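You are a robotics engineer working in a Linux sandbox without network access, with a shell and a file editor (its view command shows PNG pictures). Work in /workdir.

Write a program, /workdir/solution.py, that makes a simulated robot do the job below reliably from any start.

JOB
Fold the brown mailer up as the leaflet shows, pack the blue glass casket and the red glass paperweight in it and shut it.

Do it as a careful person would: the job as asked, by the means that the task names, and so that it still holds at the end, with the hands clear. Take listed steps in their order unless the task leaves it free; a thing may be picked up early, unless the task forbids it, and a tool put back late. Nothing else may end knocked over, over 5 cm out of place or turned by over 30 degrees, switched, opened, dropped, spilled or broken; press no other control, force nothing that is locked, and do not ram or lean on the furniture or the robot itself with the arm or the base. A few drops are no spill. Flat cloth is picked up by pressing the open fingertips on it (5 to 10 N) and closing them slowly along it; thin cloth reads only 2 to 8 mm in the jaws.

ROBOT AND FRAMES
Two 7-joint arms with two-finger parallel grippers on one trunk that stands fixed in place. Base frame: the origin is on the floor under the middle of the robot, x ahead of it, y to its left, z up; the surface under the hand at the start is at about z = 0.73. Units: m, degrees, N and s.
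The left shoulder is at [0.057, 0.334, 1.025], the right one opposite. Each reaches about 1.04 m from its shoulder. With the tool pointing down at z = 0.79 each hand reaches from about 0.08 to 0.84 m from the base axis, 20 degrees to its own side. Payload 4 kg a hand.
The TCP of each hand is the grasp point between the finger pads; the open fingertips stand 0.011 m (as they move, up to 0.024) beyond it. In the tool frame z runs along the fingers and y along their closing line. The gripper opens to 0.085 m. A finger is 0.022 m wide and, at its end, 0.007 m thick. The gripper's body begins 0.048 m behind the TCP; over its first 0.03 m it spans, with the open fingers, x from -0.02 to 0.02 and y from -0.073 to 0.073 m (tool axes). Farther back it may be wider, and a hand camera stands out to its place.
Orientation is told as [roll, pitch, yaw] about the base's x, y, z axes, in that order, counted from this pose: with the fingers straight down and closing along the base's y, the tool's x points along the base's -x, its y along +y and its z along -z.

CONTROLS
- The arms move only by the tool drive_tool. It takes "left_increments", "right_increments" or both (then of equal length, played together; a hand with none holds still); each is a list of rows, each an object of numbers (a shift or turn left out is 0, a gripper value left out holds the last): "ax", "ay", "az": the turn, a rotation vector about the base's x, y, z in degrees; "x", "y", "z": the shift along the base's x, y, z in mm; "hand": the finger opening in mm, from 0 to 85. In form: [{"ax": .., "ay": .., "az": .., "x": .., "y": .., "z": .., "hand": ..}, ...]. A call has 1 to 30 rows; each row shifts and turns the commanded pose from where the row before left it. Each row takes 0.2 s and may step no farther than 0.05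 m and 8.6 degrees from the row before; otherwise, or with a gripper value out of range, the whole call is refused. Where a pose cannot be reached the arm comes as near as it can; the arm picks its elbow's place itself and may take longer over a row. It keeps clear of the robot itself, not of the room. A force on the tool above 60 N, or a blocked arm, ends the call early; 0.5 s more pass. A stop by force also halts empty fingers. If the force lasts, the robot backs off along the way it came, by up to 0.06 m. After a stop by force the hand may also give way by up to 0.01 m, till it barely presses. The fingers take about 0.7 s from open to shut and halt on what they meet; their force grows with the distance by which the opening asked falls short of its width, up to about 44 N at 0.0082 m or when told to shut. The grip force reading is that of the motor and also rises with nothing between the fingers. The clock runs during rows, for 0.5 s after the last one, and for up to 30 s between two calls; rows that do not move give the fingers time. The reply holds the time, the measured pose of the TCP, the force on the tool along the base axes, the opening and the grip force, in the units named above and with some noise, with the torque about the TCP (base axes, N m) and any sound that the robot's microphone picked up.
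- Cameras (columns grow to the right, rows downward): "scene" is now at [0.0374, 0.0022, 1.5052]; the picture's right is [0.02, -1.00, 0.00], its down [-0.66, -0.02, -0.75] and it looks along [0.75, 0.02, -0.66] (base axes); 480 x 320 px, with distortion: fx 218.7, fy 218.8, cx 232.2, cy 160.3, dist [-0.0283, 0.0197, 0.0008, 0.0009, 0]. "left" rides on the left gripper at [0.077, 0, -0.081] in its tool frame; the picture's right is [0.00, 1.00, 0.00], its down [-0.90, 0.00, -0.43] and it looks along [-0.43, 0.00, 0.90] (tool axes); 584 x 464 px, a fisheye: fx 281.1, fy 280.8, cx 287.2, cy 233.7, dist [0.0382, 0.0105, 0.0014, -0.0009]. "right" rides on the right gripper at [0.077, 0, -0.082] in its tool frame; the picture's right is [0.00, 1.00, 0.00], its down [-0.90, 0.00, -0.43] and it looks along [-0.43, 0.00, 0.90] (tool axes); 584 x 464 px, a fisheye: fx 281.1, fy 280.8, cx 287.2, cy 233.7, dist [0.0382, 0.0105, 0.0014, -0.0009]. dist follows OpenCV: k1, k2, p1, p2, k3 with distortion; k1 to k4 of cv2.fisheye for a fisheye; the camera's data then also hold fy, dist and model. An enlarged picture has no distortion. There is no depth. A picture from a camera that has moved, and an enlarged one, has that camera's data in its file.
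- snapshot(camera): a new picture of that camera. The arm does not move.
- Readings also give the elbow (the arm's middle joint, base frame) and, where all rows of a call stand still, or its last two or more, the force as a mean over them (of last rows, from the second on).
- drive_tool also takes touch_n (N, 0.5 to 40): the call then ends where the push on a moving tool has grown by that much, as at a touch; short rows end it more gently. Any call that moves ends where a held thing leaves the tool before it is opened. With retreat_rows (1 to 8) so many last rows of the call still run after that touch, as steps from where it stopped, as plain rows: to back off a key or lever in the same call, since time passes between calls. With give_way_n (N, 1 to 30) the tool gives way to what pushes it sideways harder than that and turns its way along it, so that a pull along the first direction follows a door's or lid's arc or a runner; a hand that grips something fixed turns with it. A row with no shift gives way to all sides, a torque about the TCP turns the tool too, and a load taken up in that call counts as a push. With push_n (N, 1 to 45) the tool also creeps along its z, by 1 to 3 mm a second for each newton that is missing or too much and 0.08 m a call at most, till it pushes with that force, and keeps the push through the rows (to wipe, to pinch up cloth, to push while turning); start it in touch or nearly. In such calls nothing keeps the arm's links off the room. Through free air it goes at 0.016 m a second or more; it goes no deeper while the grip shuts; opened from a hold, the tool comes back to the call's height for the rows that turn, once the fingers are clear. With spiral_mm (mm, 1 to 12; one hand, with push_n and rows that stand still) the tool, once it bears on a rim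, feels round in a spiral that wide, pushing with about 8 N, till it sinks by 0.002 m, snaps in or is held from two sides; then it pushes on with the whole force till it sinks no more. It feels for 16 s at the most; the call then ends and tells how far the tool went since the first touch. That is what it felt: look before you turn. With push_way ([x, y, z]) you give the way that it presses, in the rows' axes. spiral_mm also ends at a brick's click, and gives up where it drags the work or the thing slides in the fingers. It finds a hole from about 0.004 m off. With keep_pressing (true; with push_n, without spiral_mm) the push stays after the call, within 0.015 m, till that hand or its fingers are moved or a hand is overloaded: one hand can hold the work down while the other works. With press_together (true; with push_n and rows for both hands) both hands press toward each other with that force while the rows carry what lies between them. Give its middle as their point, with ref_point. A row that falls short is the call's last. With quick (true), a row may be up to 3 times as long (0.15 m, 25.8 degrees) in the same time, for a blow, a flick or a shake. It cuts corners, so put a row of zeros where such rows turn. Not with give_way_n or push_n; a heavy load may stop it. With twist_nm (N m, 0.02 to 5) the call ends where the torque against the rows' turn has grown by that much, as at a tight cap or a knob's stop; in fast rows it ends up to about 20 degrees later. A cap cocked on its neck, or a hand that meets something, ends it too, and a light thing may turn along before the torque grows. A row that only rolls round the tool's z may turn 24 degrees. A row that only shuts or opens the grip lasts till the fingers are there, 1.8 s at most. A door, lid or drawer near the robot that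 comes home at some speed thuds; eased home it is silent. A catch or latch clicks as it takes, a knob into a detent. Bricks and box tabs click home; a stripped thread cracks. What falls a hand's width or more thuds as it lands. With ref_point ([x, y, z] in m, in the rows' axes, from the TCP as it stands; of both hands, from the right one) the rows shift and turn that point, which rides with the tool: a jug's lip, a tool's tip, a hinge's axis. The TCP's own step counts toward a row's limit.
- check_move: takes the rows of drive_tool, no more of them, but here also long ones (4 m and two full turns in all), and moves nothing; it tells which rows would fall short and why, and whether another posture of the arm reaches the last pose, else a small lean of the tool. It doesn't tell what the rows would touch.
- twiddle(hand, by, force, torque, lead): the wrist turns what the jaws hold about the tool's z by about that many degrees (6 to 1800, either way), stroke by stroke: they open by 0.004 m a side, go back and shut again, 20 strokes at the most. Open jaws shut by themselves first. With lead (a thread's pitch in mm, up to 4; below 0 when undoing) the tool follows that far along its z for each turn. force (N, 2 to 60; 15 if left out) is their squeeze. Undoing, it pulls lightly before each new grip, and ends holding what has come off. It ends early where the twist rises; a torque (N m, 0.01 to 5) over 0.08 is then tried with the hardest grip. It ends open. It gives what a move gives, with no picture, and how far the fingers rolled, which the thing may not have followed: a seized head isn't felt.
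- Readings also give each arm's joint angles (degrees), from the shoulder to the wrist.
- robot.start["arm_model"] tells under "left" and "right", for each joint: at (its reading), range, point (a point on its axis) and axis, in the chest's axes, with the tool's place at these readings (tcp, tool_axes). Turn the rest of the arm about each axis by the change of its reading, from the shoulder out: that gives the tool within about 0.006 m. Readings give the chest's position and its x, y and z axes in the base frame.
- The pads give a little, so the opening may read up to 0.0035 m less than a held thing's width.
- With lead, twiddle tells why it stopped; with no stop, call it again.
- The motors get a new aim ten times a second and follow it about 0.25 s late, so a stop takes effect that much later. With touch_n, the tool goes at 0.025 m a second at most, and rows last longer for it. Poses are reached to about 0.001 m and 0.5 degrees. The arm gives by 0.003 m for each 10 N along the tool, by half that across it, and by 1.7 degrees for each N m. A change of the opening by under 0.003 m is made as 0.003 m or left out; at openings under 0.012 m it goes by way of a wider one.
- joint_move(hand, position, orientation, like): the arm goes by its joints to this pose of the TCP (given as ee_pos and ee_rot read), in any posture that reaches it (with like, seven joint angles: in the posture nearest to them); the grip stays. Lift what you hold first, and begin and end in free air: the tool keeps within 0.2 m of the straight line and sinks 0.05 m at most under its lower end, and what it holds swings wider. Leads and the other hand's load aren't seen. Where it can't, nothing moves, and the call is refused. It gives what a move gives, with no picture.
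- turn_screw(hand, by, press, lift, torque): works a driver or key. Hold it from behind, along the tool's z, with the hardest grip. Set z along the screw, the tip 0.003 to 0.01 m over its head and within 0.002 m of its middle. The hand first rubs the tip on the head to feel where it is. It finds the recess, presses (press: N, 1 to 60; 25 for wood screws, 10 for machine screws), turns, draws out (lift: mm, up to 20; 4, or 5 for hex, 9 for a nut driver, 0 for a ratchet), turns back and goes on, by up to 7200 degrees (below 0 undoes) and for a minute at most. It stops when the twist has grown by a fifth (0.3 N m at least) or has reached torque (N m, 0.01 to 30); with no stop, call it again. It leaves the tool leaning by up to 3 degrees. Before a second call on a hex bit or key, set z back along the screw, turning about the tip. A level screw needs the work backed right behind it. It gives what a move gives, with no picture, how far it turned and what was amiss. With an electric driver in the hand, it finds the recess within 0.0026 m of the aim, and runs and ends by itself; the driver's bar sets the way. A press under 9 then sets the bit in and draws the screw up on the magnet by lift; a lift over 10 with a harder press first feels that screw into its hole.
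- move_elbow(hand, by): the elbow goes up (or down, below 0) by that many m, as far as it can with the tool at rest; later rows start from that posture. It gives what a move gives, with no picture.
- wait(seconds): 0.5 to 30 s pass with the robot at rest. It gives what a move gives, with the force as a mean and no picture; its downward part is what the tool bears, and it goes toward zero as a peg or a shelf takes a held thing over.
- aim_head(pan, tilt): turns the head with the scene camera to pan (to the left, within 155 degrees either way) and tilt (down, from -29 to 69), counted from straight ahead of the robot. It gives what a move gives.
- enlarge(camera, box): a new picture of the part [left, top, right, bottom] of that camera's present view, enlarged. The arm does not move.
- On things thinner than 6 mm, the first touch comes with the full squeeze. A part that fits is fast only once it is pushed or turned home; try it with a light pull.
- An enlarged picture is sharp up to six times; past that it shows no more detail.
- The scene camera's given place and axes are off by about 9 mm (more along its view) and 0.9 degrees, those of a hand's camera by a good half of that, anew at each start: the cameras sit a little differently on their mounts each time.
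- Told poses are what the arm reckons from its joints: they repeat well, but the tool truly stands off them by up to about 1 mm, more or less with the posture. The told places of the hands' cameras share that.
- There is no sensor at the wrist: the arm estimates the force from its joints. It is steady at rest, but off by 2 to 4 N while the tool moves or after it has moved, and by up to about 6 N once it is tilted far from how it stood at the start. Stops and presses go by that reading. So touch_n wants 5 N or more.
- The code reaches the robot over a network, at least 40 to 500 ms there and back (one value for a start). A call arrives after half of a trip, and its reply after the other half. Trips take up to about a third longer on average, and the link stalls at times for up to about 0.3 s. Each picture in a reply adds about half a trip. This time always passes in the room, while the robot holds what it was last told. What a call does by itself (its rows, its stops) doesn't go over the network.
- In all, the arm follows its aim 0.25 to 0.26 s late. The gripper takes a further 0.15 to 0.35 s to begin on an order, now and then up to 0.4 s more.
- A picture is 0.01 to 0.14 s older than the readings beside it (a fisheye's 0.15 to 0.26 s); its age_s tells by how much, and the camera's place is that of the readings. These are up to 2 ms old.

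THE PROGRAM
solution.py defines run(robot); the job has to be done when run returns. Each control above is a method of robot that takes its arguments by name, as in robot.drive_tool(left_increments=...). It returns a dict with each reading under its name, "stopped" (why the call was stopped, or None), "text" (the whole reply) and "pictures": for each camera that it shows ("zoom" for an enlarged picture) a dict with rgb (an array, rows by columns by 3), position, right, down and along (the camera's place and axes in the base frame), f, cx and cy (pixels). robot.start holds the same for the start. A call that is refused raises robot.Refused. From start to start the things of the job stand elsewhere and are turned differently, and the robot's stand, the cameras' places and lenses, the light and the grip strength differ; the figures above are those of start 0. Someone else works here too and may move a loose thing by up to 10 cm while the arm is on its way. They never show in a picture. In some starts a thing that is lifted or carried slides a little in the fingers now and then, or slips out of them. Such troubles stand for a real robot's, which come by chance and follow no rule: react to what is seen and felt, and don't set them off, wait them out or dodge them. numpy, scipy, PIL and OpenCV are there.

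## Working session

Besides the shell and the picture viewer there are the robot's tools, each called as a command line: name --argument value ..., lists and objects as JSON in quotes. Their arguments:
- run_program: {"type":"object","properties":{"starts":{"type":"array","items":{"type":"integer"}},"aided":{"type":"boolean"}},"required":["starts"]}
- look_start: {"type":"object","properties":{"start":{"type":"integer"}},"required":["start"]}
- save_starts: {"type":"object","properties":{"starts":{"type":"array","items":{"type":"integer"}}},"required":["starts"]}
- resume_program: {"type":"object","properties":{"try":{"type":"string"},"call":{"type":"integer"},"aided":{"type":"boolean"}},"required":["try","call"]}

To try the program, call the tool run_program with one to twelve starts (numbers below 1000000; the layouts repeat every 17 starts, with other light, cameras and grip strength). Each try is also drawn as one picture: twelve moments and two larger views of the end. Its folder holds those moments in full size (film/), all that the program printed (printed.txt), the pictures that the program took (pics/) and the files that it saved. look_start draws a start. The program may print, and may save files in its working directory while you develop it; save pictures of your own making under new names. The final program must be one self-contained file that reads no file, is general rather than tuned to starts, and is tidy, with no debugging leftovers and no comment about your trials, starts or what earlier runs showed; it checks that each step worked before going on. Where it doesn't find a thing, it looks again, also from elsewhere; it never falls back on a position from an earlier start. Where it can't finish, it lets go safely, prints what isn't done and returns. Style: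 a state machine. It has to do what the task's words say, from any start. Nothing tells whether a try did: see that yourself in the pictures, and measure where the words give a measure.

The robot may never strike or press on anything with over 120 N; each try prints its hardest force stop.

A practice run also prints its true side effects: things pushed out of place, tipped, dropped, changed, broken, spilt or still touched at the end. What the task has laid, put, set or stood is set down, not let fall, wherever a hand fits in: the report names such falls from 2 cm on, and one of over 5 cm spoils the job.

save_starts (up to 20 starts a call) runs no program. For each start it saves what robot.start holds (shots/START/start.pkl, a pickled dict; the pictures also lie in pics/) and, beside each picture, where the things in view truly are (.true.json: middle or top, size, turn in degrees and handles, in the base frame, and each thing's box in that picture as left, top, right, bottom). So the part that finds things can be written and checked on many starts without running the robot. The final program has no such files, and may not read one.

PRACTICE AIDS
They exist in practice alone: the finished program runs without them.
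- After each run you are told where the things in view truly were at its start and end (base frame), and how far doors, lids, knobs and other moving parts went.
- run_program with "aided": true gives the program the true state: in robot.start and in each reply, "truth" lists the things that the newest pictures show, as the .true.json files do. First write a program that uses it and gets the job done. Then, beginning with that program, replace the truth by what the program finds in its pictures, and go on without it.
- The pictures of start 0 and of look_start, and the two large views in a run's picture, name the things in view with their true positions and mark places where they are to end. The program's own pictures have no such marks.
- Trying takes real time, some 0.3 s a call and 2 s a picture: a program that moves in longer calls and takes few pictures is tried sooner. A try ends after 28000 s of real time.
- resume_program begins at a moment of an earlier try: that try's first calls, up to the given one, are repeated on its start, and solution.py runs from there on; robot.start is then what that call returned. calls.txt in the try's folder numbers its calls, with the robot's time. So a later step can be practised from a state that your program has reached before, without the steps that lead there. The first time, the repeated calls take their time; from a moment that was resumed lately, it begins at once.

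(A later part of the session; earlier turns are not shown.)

```bash
cd /workdir; wc -l src/*.py
```

```text
   175 src/a_base.py
   187 src/b_view.py
   281 src/c_rig.py
   281 src/d_eyes.py
   143 src/e_poses.py
   662 src/f_job.py
    17 src/geo.py
    62 src/mock.py
    38 src/scan.py
    15 src/x_hold.py
   110 src/z_dev.py
  1971 total
```

```bash
cd /workdir; cat src/f_job.py
```

```text
# ---------------------------------------------------------------- the job

class Job:
    """The steps of the job, each with the check that follows it."""

    def __init__(self, robot):
        self.rig = Rig(robot)
        self.eyes = Eyes(self.rig)
        self.layout = None
        self.holder = None
        self.taken_from = None
        self.repeats = 0

    # -- moves that several steps share

    def hold(self, side, at, axes, brace, opening=0, height=130, via=(0, 0)):
        """Pin a panel to the table with one hand, leaning a little against the push that is to come."""
        rig = self.rig
        spot = Pose(np.r_[at, corner_drop(axes)], axes, opening)
        if self.holder is None:
            self.approach(side, spot.moved(*via, height))
            rig.move(side, [spot.moved(*via, height), spot.moved(*np.multiply(via, .3), 70), spot.moved(0, 0, 30),
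                            spot.moved(0, 0, 6)], 45)
            self.holder = side
            rig.press(side, 26, 8)
        rig.press(side, 26, 6, (rig.force(side)[:2] - brace) / 1.3)
        require(rig.pose(side).tip[2] < spot.tip[2] + 9, "the holding hand did not come down on the panel")

    def unhold(self, shift=0):
        rig, side, self.holder = self.rig, self.holder, None
        rig.stop_pressing(side)
        rig.move(side, [rig.pose(side).backed(100).moved(0, shift, 0)], 45)
        self.step_aside(side)

    def step_aside(self, side):
        axes = mirrored(side, leaning(0, 10, [1, 0, 0]))
        self.rig.fly(side, Pose(np.array([side * 240, -50, 160.0]), axes, self.rig.asked[side]))

    def approach(self, side, pose, *loose):
        """Go to a pose near the mailer and look once more from there, also at the named folds."""
        rig = self.rig
        for _ in range(3):
            rig.fly(side, pose)
            before = rig.frame.place
            self.eyes.settle(self.eyes.views(side), loose)
            rig.sync(side)
            if distance(rig.frame.place, before) < 22:
                return
            require(self.holder is None, "the mailer is not under the holding hand")
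        raise Setback("the mailer keeps moving")

    def view_from_left_hand(self):
        """A picture straight down into the mailer; the hand then leaves the head's view free."""
        rig = self.rig
        above = Pose(np.array([-20, -70, 215.0]), leaning(-90, 10, [0, 1, 0]), rig.asked[LEFT])
        rig.rise(LEFT, 215)
        rig.fly(LEFT, above)
        view = self.eyes.hand_view(LEFT)
        rig.fly(LEFT, above.moved(-280, 0, 0))
        return view

    def inspect(self, spans, *views):
        return self.eyes.measure([*views, self.view_from_left_hand(), self.eyes.close_up()], spans)

    def pry(self, side, flap, bite=9):
        """Get under a flap's edge in two rounds and lift it to 45 degrees."""
        rig, length, bite = self.rig, flap.length, bite + 2 * self.repeats
        self.approach(side, flap.nose(length + 10, 130, 10))
        rig.move(side, [flap.nose(length + 10, 20, 10), flap.nose(length + 10, -2, 10)], 40)
        rig.move(side, [flap.nose(length - 3, -2, 10)]
                 + [flap.at(angle, bite, 0, 10) for angle in (0, 2, 5, 9, 14, 20, 27, 35)], 8)
        rig.move(side, [flap.nose(length + 8, length * .55, 10), flap.nose(length + 8, 0)], 15)
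        rig.move(side, [flap.nose(length - 2, 0)]
                 + [flap.at(angle, bite - 3, 10) for angle in (9, 14, 20, 27, 35, 45)], 8)

    def grab_wall(self, side):
        pose = wall_pinch(side, 36)
        self.approach(side, pose.backed(110))
        self.rig.move(side, [pose.backed(40), pose] + [pose.opened(0)] * 5, 25)
        require(4 < self.rig.width(side) < 14, "the side wall is not between the fingers")

    def release_wall(self, side):
        pose = wall_pinch(side, 36)
        self.rig.move(side, [pose] * 4 + [pose.backed(60), pose.backed(90).moved(side * 50, 0, 0)], 35)
        self.step_aside(side)

    def withdraw(self):
        """Set down what is carried, let go of the card and take both hands away, the holding one last."""
        rig = self.rig

        def let_go(side):
            if side == self.holder:
                self.holder = None
                rig.stop_pressing(side)
            elif side == RIGHT and self.taken_from is not None:
                self.put_back()
            elif rig.width(side) > rig.asked[side] + 2:
                rig.move(side, [rig.pose(side).opened(min(85, rig.width(side) + 22))] * 4)

        def back_off(side):
            if rig.pose(side).tip[2] < 190:
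                rig.move(side, [rig.pose(side).backed(80)], 25)

        def go_home(side):
            rig.rise(side)
            rig.home(side)

        for side in sorted(HAND, key=lambda side: side == self.holder):
            for action in (let_go, back_off, go_home):
                try:
                    rig.sync(side)
                    action(side)
                except Setback as setback:
                    print(f"while withdrawing: {setback}")

    # -- finding the blank and laying it square

    def survey(self):
        for side in HAND:
            self.rig.home(side)
        self.layout = None
        self.eyes.find_mailer()
        self.eyes.calibrate()
        self.layout = Layout(self.eyes.wide, self.rig.frame)

    def check_survey(self):
        require(self.layout is not None, "the flat mailer has not been measured")

    def lay_square(self):
        """Push the blank toward a good place with a fingertip in each of two opposite notches of its outline."""
        rig, start = self.rig, self.rig.frame.place
        if self.layout.suits(start, 15):
            return
        way = [place for place in self.layout.way(start) if distance(place, start) < 180]

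        def stroke(corner):
            """How many places of the way the hands can serve from these notches, and how nearly abreast."""
            slants = [abs(wrap(np.degrees(np.arctan2(*(about_z(yaw) @ [148 * corner[0], 69 * corner[1], 0])[:2]))))
                      for _, _, yaw in way]
            count = int(np.argmax(np.r_[slants, 180] > 68))
            return count, -max(slants[:count], default=0)

        corner = np.array(max(((u, v) for u in (-1, 1) for v in (-1, 1)), key=stroke))
        count = stroke(corner)[0]
        middle = way[count // 2]

        def cage(side, place, height, gap=7):
            outward = np.degrees(np.arctan2(*(middle[:2] - SHOULDER[side][:2])[::-1]))
            tip, axes = corner_cage(place, -side * corner, side, 90 * round((outward - middle[2]) / 90), gap)
            return Pose(rig.frame.from_world(tip + UP * height), rig.frame.axes.T @ axes)

        rig.fly_both({side: cage(side, start, 130) for side in HAND})
        self.eyes.track(LEFT, RIGHT)
        if distance(rig.frame.place, start) < 25:
            shift = rig.frame.place - start
            way = [place + shift * (1 - i / len(way)) for i, place in enumerate(way[:count])]
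            rig.sync(*HAND)
            rig.move_both({side: [cage(side, way[0], z) for z in (40, 12)] for side in HAND}, 40)
            rig.sync(*HAND)
            rig.move_both({side: [cage(side, way[0], 0)] * 3 for side in HAND}, 6)
            rig.move_both({side: [cage(side, place, 0, 2.5) for place in way + way[-1:]] for side in HAND}, 10)
            rig.move_both({side: [cage(side, way[-1], z) for z in (2, 10, 30, 200)] for side in HAND}, 45)
            rig.frame = Frame(*way[-1])
        for side in HAND:
            rig.home(side)

    def check_square(self):
        self.eyes.track()
        require(self.layout.suits(self.rig.frame.place, max(15, 5 * self.repeats - 10)),
                "the blank does not yet lie square")

    def measure_blank(self):
        """Correct the cameras once more if the blank now lies far from where that was done."""
        if distance(self.rig.frame.place, self.eyes.calibrated_at) > 50:
            self.eyes.calibrate()

    def check_measured(self):
        self.eyes.track()
        require(self.layout.suits(self.rig.frame.place, 50), "the blank has been moved", "lay the blank square")
        require(self.eyes.calibrated_at.any(), "the cameras are not corrected")

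    # -- front and back walls

    def lift_wing(self):
        """Stand the lid's left wing up a little, as a handle for raising the back wall."""
        rig, flap = self.rig, Flap((-77, 190), (-1, 0), 58, 1)
        fingers = reaching(RIGHT, rig.frame.to_world([25, 188, 0]), least=28, reach=660 - 10 * self.repeats)
        self.hold(RIGHT, (25, 188), tool_axes(fingers @ rig.frame.axes, [.6, .8, 0]), (4, 0))
        self.pry(LEFT, flap)
        rig.move(LEFT, [flap.at(55, 5, 10), flap.at(62, 4, 11)], 8)
        rig.wait(4)
        rig.move(LEFT, [flap.at(50, 2, 10), flap.at(35, -4, 5), flap.nose(70, 70), flap.nose(150, 130)], 20)
        self.eyes.angles["wingL"] = 34
        self.unhold()

    def check_wing_up(self):
        wing = self.inspect({"wingL": (0, 60)})["wingL"]
        require(self.layout.suits(self.rig.frame.place, 50), "the blank has been moved", "lay the blank square")
        require(wing > 23, "the lid's wing stayed down")

    def raise_back(self):
        rig, angles = self.rig, self.eyes.angles
        back, wing = angles.get("back", 0), angles["wingL"]

        def swing(angle):
            return wing_pinch(angle, np.interp(angle, [25, 95], [wing, wing - 10]), 33, 0)

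        self.hold(RIGHT, (5, -15), leaning(-45, 27, [-.5, -1, 0]), (0, -2), height=90)
        self.approach(LEFT, wing_pinch(back, 35, 110, 34).moved(0, 0, 30))
        rig.move(LEFT, [wing_pinch(back, wing, out, opening) for out, opening in ((75, 34), (50, 34), (35, 22))], 15)
        rig.move(LEFT, [swing(back)] * 5)
        require(rig.width(LEFT) > 1, "the lid's wing is not between the fingers")
        rig.move(LEFT, [swing(angle) for angle in np.linspace(back, 96, 20)], 15)
        rig.wait(3)
        rig.move(LEFT, [swing(angle) for angle in (85, 75, 65, 54)] + [swing(54).opened(34)] * 4
                 + [swing(52).opened(34).backed(57)])
        self.eyes.angles.update(back=45, wingL=wing - 4)
        self.step_aside(LEFT)
        self.unhold()

    def check_back_up(self):
        angles = self.inspect({"back": (0, 80), "wingL": (0, 60)})
        require(angles["back"] > 38, "the back wall stayed down", None if angles["wingL"] > 20 else "lift a wing")

    def raise_front(self):
        rig, flap = self.rig, Flap((32, -56.5), (0, -1), 68, 1)
        self.hold(LEFT, (30, 18), mirrored(LEFT, leaning(10, 25, [*cos_sin(10), 0])), (0, 5), via=(-10, -25))
        self.pry(RIGHT, flap, 13)
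        rig.move(RIGHT, [flap.at(55, 5, 10), flap.at(65, 5, 11), flap.at(77, 5, 13), flap.at(90, 0, 16)], 8)
        rig.wait(2)
        rig.move(RIGHT, [flap.at(75, 0, 16), flap.at(55, 0, 14), flap.nose(55, 100),
                         flap.nose(55, 130).moved(170, 0, 0)], 25)
        rig.home(RIGHT)
        self.eyes.angles["front"] = 46
        self.unhold(-35)

    def check_front_up(self):
        require(self.inspect({"front": (0, 80)}, self.eyes.hand_view(LEFT))["front"] > 38, "the front wall stayed down")

    def hold_right_flap(self, brace):
        self.hold(RIGHT, (165, 0), leaning(0, 25, [1, 0, 0]), brace, opening=66, height=110)

    def set_back(self):
        """Bend the back wall far over, so that it springs back to upright."""
        rig, start = self.rig, behind_back_wall(36)
        self.hold_right_flap((0, -2))
        self.approach(LEFT, start.moved(-120, -10, 50))
        rig.move(LEFT, [start.moved(-110, 0, 25), start.moved(-60, 0, 0), start, behind_back_wall(50)], 25)
        rig.move(LEFT, [behind_back_wall(angle) for angle in np.linspace(55, 160 + 4 * self.repeats, 22)], 15)
        rig.wait(6)
        rig.move(LEFT, [behind_back_wall(angle) for angle in (135, 120, 105, 90, 75)])
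        rig.move(LEFT, [behind_back_wall(75).moved(-110, 5, 30)], 40)
        self.eyes.angles.update({"back": 87, "back earL": -13, "back earR": -13})

    def check_back_set(self):
        angles = self.eyes.measure(self.eyes.views(LEFT), {"back": (40, 110), "wingL": (0, 50)})
        require(angles["back"] > 81, "the back wall does not stand")

    def flatten_wing(self):
        rig = self.rig
        self.hold_right_flap((0, -2))
        self.approach(LEFT, wing_pinch(87, 32, 100, 44), "back", "wingL")
        back, wing = self.eyes.angles["back"], self.eyes.angles["wingL"]
        rig.move(LEFT, [wing_pinch(back, wing, out, 44) for out in (60, 35)] + [wing_pinch(back, wing, 35, 0)] * 5, 15)
        rig.move(LEFT, [wing_pinch(back, angle, 35, 0) for angle in np.linspace(wing, -10 - 4 * self.repeats, 5)], 8)
        rig.wait(4)
        flat = wing_pinch(back, 0, 35, 34)
        rig.move(LEFT, [flat.opened(0)] + [flat] * 4 + [flat.backed(55)])
        self.eyes.angles["wingL"] = 2
        self.step_aside(LEFT)

    def check_wing_flat(self):
        require(self.inspect({"wingL": (-20, 50)})["wingL"] < 14, "the lid's wing is still bent")

    def set_front(self):
        rig, flap = self.rig, Flap((30, -56.5), (0, -1), 68, -1)

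        def over(angle):
            return flap.at(angle, 0, 16, np.interp(angle, [90, 140], [0, -16]))

        self.hold_right_flap((0, 2))
        self.approach(LEFT, flap.nose(70, 130).moved(-100, 0, 0))
        rig.move(LEFT, [flap.nose(70, 110), flap.nose(66, 30)], 40)
        rig.move(LEFT, [over(angle) for angle in (66, 78, 90, 96, 108, 120, 135, 147, 158 + 4 * self.repeats)], 10)
        rig.wait(6)
        rig.move(LEFT, [over(angle) for angle in (135, 120, 105, 90, 75)] + [flap.nose(35, 90)], 12)
        self.eyes.angles.update({"front": 87, "front earL": -13, "front earR": -13})
        self.unhold()

    def check_front_set(self):
        require(self.inspect({"front": (40, 110)})["front"] > 81, "the front wall does not stand")

    # -- ears and side walls

    def hold_inside(self, side, brace):
        self.hold(side, (0, -4), mirrored(side, leaning(-2, 25, [*cos_sin(-15), 0])), brace, via=(side * 10, -8))

    def fold_ears(self, side):
        rig = self.rig
        self.hold_inside(-side, (-side * 2, 0))
        for end in (BACK, FRONT):
            start = behind_ear(side, end, -22).moved(0, end * 8, 0)
            self.approach(side, start.moved(side * 55, 0, 70))
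            rig.move(side, [start.moved(side * 45, 0, 15), start, behind_ear(side, end, -15)], 30)
            rig.move(side, [behind_ear(side, end, angle) for angle in range(0, 151, 15)], 10)
            rig.wait(4)
            clear = behind_ear(side, end, 90).moved(side * 18, 0, 0)
            rig.move(side, [behind_ear(side, end, angle) for angle in (135, 120, 105, 90)]
                     + [clear, clear.moved(side * 75, 0, 20)], 25)
            self.eyes.angles.update({ear(side, end): 85, WALL[end]: 80})
        self.step_aside(side)
        self.unhold()

    def check_ears(self, side):
        ears = [ear(side, end) for end in WALL]
        angles = self.inspect({**dict.fromkeys(ears, (-19, 85)), "front": (64, 96), "back": (64, 96)})
< truncated lines 318-369 >
...), (89.5, 50, 30, 11), (88.5, 75, 10, 14), (88, 95, -7, 18)
        rig.move(side, [on_ridge(side, outer, top, lean, (depth + 2 * self.repeats) / stiffness)
                        for outer, top, lean, depth in stages for _ in range(3)], 4, turn=4)
        rig.wait(4)
        pose = on_ridge(side, 88, 90, -4, 0)
        rig.move(side, [pose, pose.moved(side * 8, 0, 25), pose.moved(side * 35, 0, 75)], 15)
        self.eyes.angles.update(side_folds(side, 52, 53, 24))
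        rig.clicks = 0

    def check_crease(self, side):
        require(self.side_bends(side)[1] > 58, "the side wall's top is not creased")

    def roll_in(self, side):
        """Take the side between the open fingers and close them, which rolls the inner wall down inside."""
        rig = self.rig
        self.hold_inside(-side, (-side * 4, 0))
        bent = 34 if self.repeats else 0  # a side that has sprung open stays bent farther
        path = [astride_side(side, outer, top, inner + share * bent, 45, 30, 64).moved(side * gap, 0, 0)
                for outer, top, inner, share, gap in ((50, 38, 15, 1, 8), (60, 48, 22, .9, 4), (70, 52, 25, .65, 4),
                                                      (80, 56, 28, .4, 4), (90, 60, 30, .2, 0))]
        self.approach(side, path[0].moved(side * 25, 0, 20))
        rig.move(side, path, 10)
        stages = [(70, 35, 43, 25), (78, 42, 42, 20), (85, 50, 42, 15), (90, 58, 42, 10), (90, 68, 42, 6),
                  (85, 80, 38, 3), (80, 92, 33, 1)]
        for group in (stages[:3], stages[3:5], stages[5:]):
            rig.move(side, [astride_side(side, 90, *stage) for stage in group for _ in range(3)], 6)
        for outward, opening in ((.5, 7), (2, 6), (2, 7)):
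            shut = astride_side(side, 90, 90, 90, 28, 0).moved(side * outward, 0, 0).opened(opening)
            if self.drop_tabs(side, shut):
                break
        shut = shut.moved(0, 0, -12)
        rig.move(side, [shut] + [shut.opened(14)] * 4)
        rig.move(side, [shut.opened(26)] * 4 + [shut.opened(26).backed(70)])
        self.eyes.angles.update(side_folds(side, 90, 92, 88))
        self.seat_tabs(side)
        rig.move(side, [rig.pose(side).moved(side * 90, 10, 90)], 40)
        rig.home(side)
        self.unhold()

    def drop_tabs(self, side, pinch):
        """Pinch the rolled wall lightly, lift it until its tabs slip over the slots, and push them in."""
        rig = self.rig
        for lift in (0, 4, 8, 11):
            rig.move(side, [pinch.moved(0, 0, lift)] * 5, 6)
            if rig.width(side) < 9.9:
                break
        for depth in (14, 20, 28):
            if rig.clicks < 2:
                rig.move(side, [pinch.moved(0, 0, -depth)] * 3, 4)
        return rig.clicks >= 2

    def seat_tabs(self, side):
        """Press on the rolled wall's top until its tabs click into the base."""
        rig = self.rig
        ridge = Pose(np.array([side * 83, 4, 72.0]), about_u(22) @ about_v(-side * 5) @ tool_axes(DOWN, [0, 1, 0]))
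        rig.move(side, [ridge.moved(0, 0, 30)] * 4)
        for force in (24, 32):
            rig.move(side, [ridge.moved(0, 0, 12)], 15)
            rig.sync(side)
            rig.move(side, [ridge.moved(0, 0, -.6 * force)] * 2, 3, touch_n=force)
            rig.move(side, [ridge.moved(0, 0, 30)], 10)
            rig.sync(side)
            if rig.clicks >= 2:
                break

    def check_side_home(self, side):
        outer = "outer" + SUFFIX[side]
        if self.inspect({outer: (42, 90)})[outer] < 82:
            self.eyes.angles.update(side_folds(side, self.eyes.angles[outer], 58, 60))
            raise Setback("the side wall sprang open")
        require(self.rig.clicks >= 2, "the inner wall's tabs did not click home")
        self.eyes.angles.update({**side_folds(side, 90, 92, 88), **{ear(side, end): 90 for end in WALL}})

    # -- packing

    def draw_near(self):
        """Slide the box to where both arms reach it well."""
        rig = self.rig
        self.eyes.angles.update(ERECTED)
        self.grab_wall(RIGHT)
        rig.frame = Frame(*self.layout.packing_place())
        rig.move(RIGHT, [wall_pinch(RIGHT, 0)], 12, turn=3)
        self.release_wall(RIGHT)

    def check_near(self):
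        self.inspect({})
        require(distance(self.rig.frame.place, self.layout.packing_place()) < 25, "the box did not slide along")

    def pick_up(self, thing):
        """Take the thing across its width. Gives how far the hand leans about the fingers' closing line."""
        rig = self.rig
        top, yaw = self.eyes.locate_thing(thing)
        tip = top - UP * (thing.height - 10)

        def grip(yaw):
            needed = reaching(RIGHT, tip + UP * 60) @ about_z(yaw)[:, 1]
            lean = float(np.clip(np.degrees(np.arcsin(needed)), 8, 25))
            axes = about_z(yaw) @ about_u(lean) @ tool_axes(DOWN, [0, -1, 0])
            tcp = tip - axes[:, 2] * tip_length(thing.width)
            joints = rig.arms[RIGHT].solve(HOME_JOINTS[RIGHT], tcp + UP * 60, axes)
            short = np.linalg.norm(rig.arms[RIGHT].forward(joints)[0] - tcp - UP * 60)
            return abs(wrap(joints[6])) + 20 * short, lean, rig.pose_of(tcp, axes, thing.width)

        _, lean, pose = min(grip(yaw), grip(yaw + 180), key=lambda choice: choice[0])
        ready = pose.opened(thing.width + 16 if self.repeats % 3 == 2 else 85)
        rig.fly(RIGHT, ready.moved(0, 0, 60))
        score, seen, _ = fit_thing(self.eyes.hand_view(RIGHT), thing, top)
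        require(score > .08 and np.linalg.norm(seen - top) < 9, f"the {thing.name} has moved")
        rig.sync(RIGHT)
        rig.move(RIGHT, [ready.moved(0, 0, 35)], 25)
        blocked = rig.move(RIGHT, [ready.moved(0, 0, 2)], 10, touch_n=10)
        require(not blocked, f"the fingers do not pass beside the {thing.name}")
        rig.move(RIGHT, [pose.opened(thing.width + 6)] * 3 + [pose.opened(thing.width - 12)] * 4)
        require(abs(rig.width(RIGHT) - thing.width) < 6, f"the {thing.name} is not between the fingers")
        self.taken_from = thing, pose.opened(thing.width - 12)
        return lean

    def still_holding(self):
        return abs(self.rig.width(RIGHT) - self.taken_from[0].width) < 6

    def set_down(self, pose):
        """Lower the carried thing until it stands, and open the fingers just clear of it."""
        rig, thing = self.rig, self.taken_from[0]
        rig.move(RIGHT, [pose.moved(0, 0, 20), pose.moved(0, 0, -3)], 8, carrying=True, touch_n=9)
        rig.sync(RIGHT)
        require(rig.pose(RIGHT).tip[2] < pose.tip[2] + 18, f"the {thing.name} does not go down")
        self.taken_from = None
        free = rig.pose(RIGHT).opened(thing.width + 6)
        rig.move(RIGHT, [free] * 5)
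        rig.move(RIGHT, [free.backed(30), free.backed(100)], 25)

    def put_back(self):
        rig, pose = self.rig, self.taken_from[1]
        if self.still_holding():
            rig.rise(RIGHT, 130)
            rig.fly(RIGHT, pose.moved(0, 0, 100), carrying=True)
            self.set_down(pose)
        self.taken_from = None

    def pack(self, thing):
        """Carry the thing low to the box and set it down inside, tilted so that the hand clears the side wall."""
        rig, side = self.rig, np.sign(thing.berth)
        lean = self.pick_up(thing)
        held, tipped = self.taken_from[1], about_v(-side * thing.tilt)
        half = side * thing.width / 2
        goal = Pose(np.array([thing.berth - half, 4, 3.5]) + tipped @ [half, 0, 10],
                    tipped @ about_u(lean) @ tool_axes(DOWN, [0, -1, 0]), held.opening)

        rig.move(RIGHT, [held.moved(0, 0, 45)], 15, carrying=True)
        rig.fly(RIGHT, goal._replace(tip=np.array([185, -40, 70.0])), carrying=True)
        self.eyes.track(RIGHT)
        rig.sync(RIGHT)
        over = goal.moved(-side * 8, -4, 88)
        rig.move(RIGHT, [over._replace(tip=np.array([u, -30, 108.0])) for u in (160, 70)] + [over], 30, carrying=True)
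        require(self.still_holding(), f"the {thing.name} slipped out")
        self.set_down(goal)
        rig.move(RIGHT, [rig.pose(RIGHT)._replace(tip=np.array([230, -70, 150.0]))], 35)

    def check_packed(self, thing):
        view = self.view_from_left_hand()
        self.eyes.settle([view, self.eyes.close_up()])
        frame = self.rig.frame
        berth = np.array([thing.berth, 4, CARD_THICKNESS + thing.height])
        score, top, yaw = fit_thing(view, thing, frame.to_world(berth))
        off, askew = frame.from_world(top) - berth, abs(wrap(2 * (yaw - frame.place[2]))) / 2
        require(score > .05 and abs(off[:2]).max() < 16 and askew < 20, f"the {thing.name} is not in its place")

    # -- the lid

    def fold_tuck(self):
        rig = self.rig
        rig.rise(RIGHT, 150)
        rig.fly(RIGHT, Pose(np.array([280, 0, 260.0]), leaning(0, 30, [0, 1, 0])))
        self.grab_wall(LEFT)
        start = self.eyes.angles.get("tuck", 0)
        self.approach(RIGHT, tuck_pinch(start, 40).backed(110))
        rig.move(RIGHT, [tuck_pinch(start, 40).backed(40), tuck_pinch(start, 40)] + [tuck_pinch(start, 0)] * 5, 25)
        rig.move(RIGHT, [tuck_pinch(angle, 0) for angle in np.linspace(start, 98, 20)])
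        rig.wait(3)
        rig.move(RIGHT, [tuck_pinch(angle, 0) for angle in (88, 78, 68, 60)] + [tuck_pinch(60, 34)] * 4
                 + [tuck_pinch(60, 34).backed(70)])
        self.eyes.angles["tuck"] = 55
        self.release_wall(LEFT)

    def check_tuck(self):
        require(self.eyes.measure(self.eyes.views(RIGHT), {"tuck": (0, 90)})["tuck"] > 40, "the tuck is not folded")

    def fold_wing(self, side):
        rig, start = self.rig, behind_wing(side, -5).moved(0, 10, 0)
        self.grab_wall(-side)
        self.approach(side, start.moved(side * 70, 0, 20))
        rig.move(side, [start], 30)
        rig.move(side, [behind_wing(side, angle) for angle in np.linspace(0, 156 + 4 * self.repeats, 17)], 10)
        rig.wait(4)
        clear = behind_wing(side, 90).moved(side * 18, 0, 0)
        rig.move(side, [behind_wing(side, angle) for angle in (135, 120, 105, 90)]
                 + [clear, clear.moved(side * 75, 0, 20)], 25)
        self.eyes.angles["wing" + SUFFIX[side]] = 90
        self.release_wall(-side)
        self.step_aside(side)

    def check_wing_in(self, side):
        wing = "wing" + SUFFIX[side]
        require(self.inspect({wing: (0, 104)})[wing] > 80, "the lid's wing still stands out")

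    def shut_lid(self):
        """Hold the tuck in with one finger and lead the lid down with the other."""
        rig, lid = self.rig, self.eyes.angles.get("lid", 0)
        fresh = lid < 12
        if fresh:
            self.grab_wall(RIGHT)
        start = astride_lid(lid, self.eyes.angles["tuck"] - 4, 70).moved(0, 8, 0)
        rig.rise(LEFT, 280)
        self.approach(LEFT, start.moved(0, 0, 50))
        rig.move(LEFT, [start, astride_lid(lid, 72, 66), astride_lid(lid, 85, 62),
                        astride_lid(min(lid, 44), 100, 52), astride_lid(min(lid, 42), 108)], 8)
        if fresh:
            rig.move(LEFT, [astride_lid(angle, 108) for angle in (4, 8, 12)], 5)
            self.release_wall(RIGHT)
        rig.move(LEFT, [astride_lid(angle, 112) for angle in range(20, 41, 5) if angle > lid], 5)
        for tuck in (116, 121, 126):
            rig.move(LEFT, [astride_lid(45, tuck)] * 4, 5)
            blocked = rig.move(LEFT, [astride_lid(angle, tuck) for angle in (50, 55, 60, 64, 67)], 5, touch_n=12)
            if not blocked:
                break
        require(not blocked, "the tuck does not pass inside the front wall")
        rig.move(LEFT, [astride_lid(70, 113), astride_lid(73, 111)], 5)
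        rig.move(LEFT, [on_lid(73, 8, 48)] * 3 + [on_lid(73)] * 3, 5)
        rig.move(LEFT, [on_lid(angle) for angle in (76, 80, 85, 90, 93, 96)], 5)
        rig.wait(5)
        rig.move(LEFT, [on_lid(90).moved(0, 0, 60)], 8)
        self.eyes.angles.update(lid=90, tuck=90)

    def check_shut(self):
        if self.inspect({"lid": (2, 94)})["lid"] < 85:
            self.inspect({"tuck": (40, 100), "lid": (2, 94)})
            raise Setback("the lid did not stay shut")


# ---------------------------------------------------------------- the state machine

State = namedtuple("State", "step check subject tries", defaults=[(), 4])
STATES = {
    "find the mailer": State(Job.survey, Job.check_survey),
    "lay the blank square": State(Job.lay_square, Job.check_square, tries=12),
    "measure the blank": State(Job.measure_blank, Job.check_measured),
    "lift a wing": State(Job.lift_wing, Job.check_wing_up),
    "raise the back wall": State(Job.raise_back, Job.check_back_up),
    "raise the front wall": State(Job.raise_front, Job.check_front_up),
    "set the back wall": State(Job.set_back, Job.check_back_set),
    "flatten the wing": State(Job.flatten_wing, Job.check_wing_flat),
    "set the front wall": State(Job.set_front, Job.check_front_set),
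    "fold the left ears": State(Job.fold_ears, Job.check_ears, (LEFT,)),
    "fold the right ears": State(Job.fold_ears, Job.check_ears, (RIGHT,)),
    "square the walls": State(Job.square_walls, Job.check_walls),
    "lift the right side": State(Job.lift_side, Job.check_side_up, (RIGHT,)),
    "crease the right side": State(Job.crease_top, Job.check_crease, (RIGHT,)),
    "roll the right side in": State(Job.roll_in, Job.check_side_home, (RIGHT,)),
    "lift the left side": State(Job.lift_side, Job.check_side_up, (LEFT,)),
    "crease the left side": State(Job.crease_top, Job.check_crease, (LEFT,)),
    "roll the left side in": State(Job.roll_in, Job.check_side_home, (LEFT,)),
    "draw the box near": State(Job.draw_near, Job.check_near),
    "pack the casket": State(Job.pack, Job.check_packed, (CASKET,), 7),
    "pack the paperweight": State(Job.pack, Job.check_packed, (PAPERWEIGHT,), 7),
    "fold the tuck": State(Job.fold_tuck, Job.check_tuck),
    "fold the right wing": State(Job.fold_wing, Job.check_wing_in, (RIGHT,)),
    "fold the left wing": State(Job.fold_wing, Job.check_wing_in, (LEFT,)),
    "shut the lid": State(Job.shut_lid, Job.check_shut),
}


def attempt(job, name, action):
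    """Do a state's step or its check. Gives the setback, if there was one, once the hands are withdrawn."""
    try:
        action(job, *STATES[name].subject)
    except Setback as setback:
        print(f"{name}: {setback}")
        job.withdraw()
        return setback
    return None


def run(robot):
    job, names, entered = Job(robot), list(STATES), Counter()
    following = dict(zip(names, names[1:]))
    name = names[0]
    while name and entered[name] < STATES[name].tries:
        job.repeats = entered[name]
        entered[name] += 1
        attempt(job, name, STATES[name].step)
        setback = attempt(job, name, STATES[name].check)
        name = (setback.back_to or name) if setback else following.get(name)
    job.withdraw()
    print("Not done: " + ", ".join(names[names.index(name):]) if name else "The mailer is folded, packed and shut.")
```

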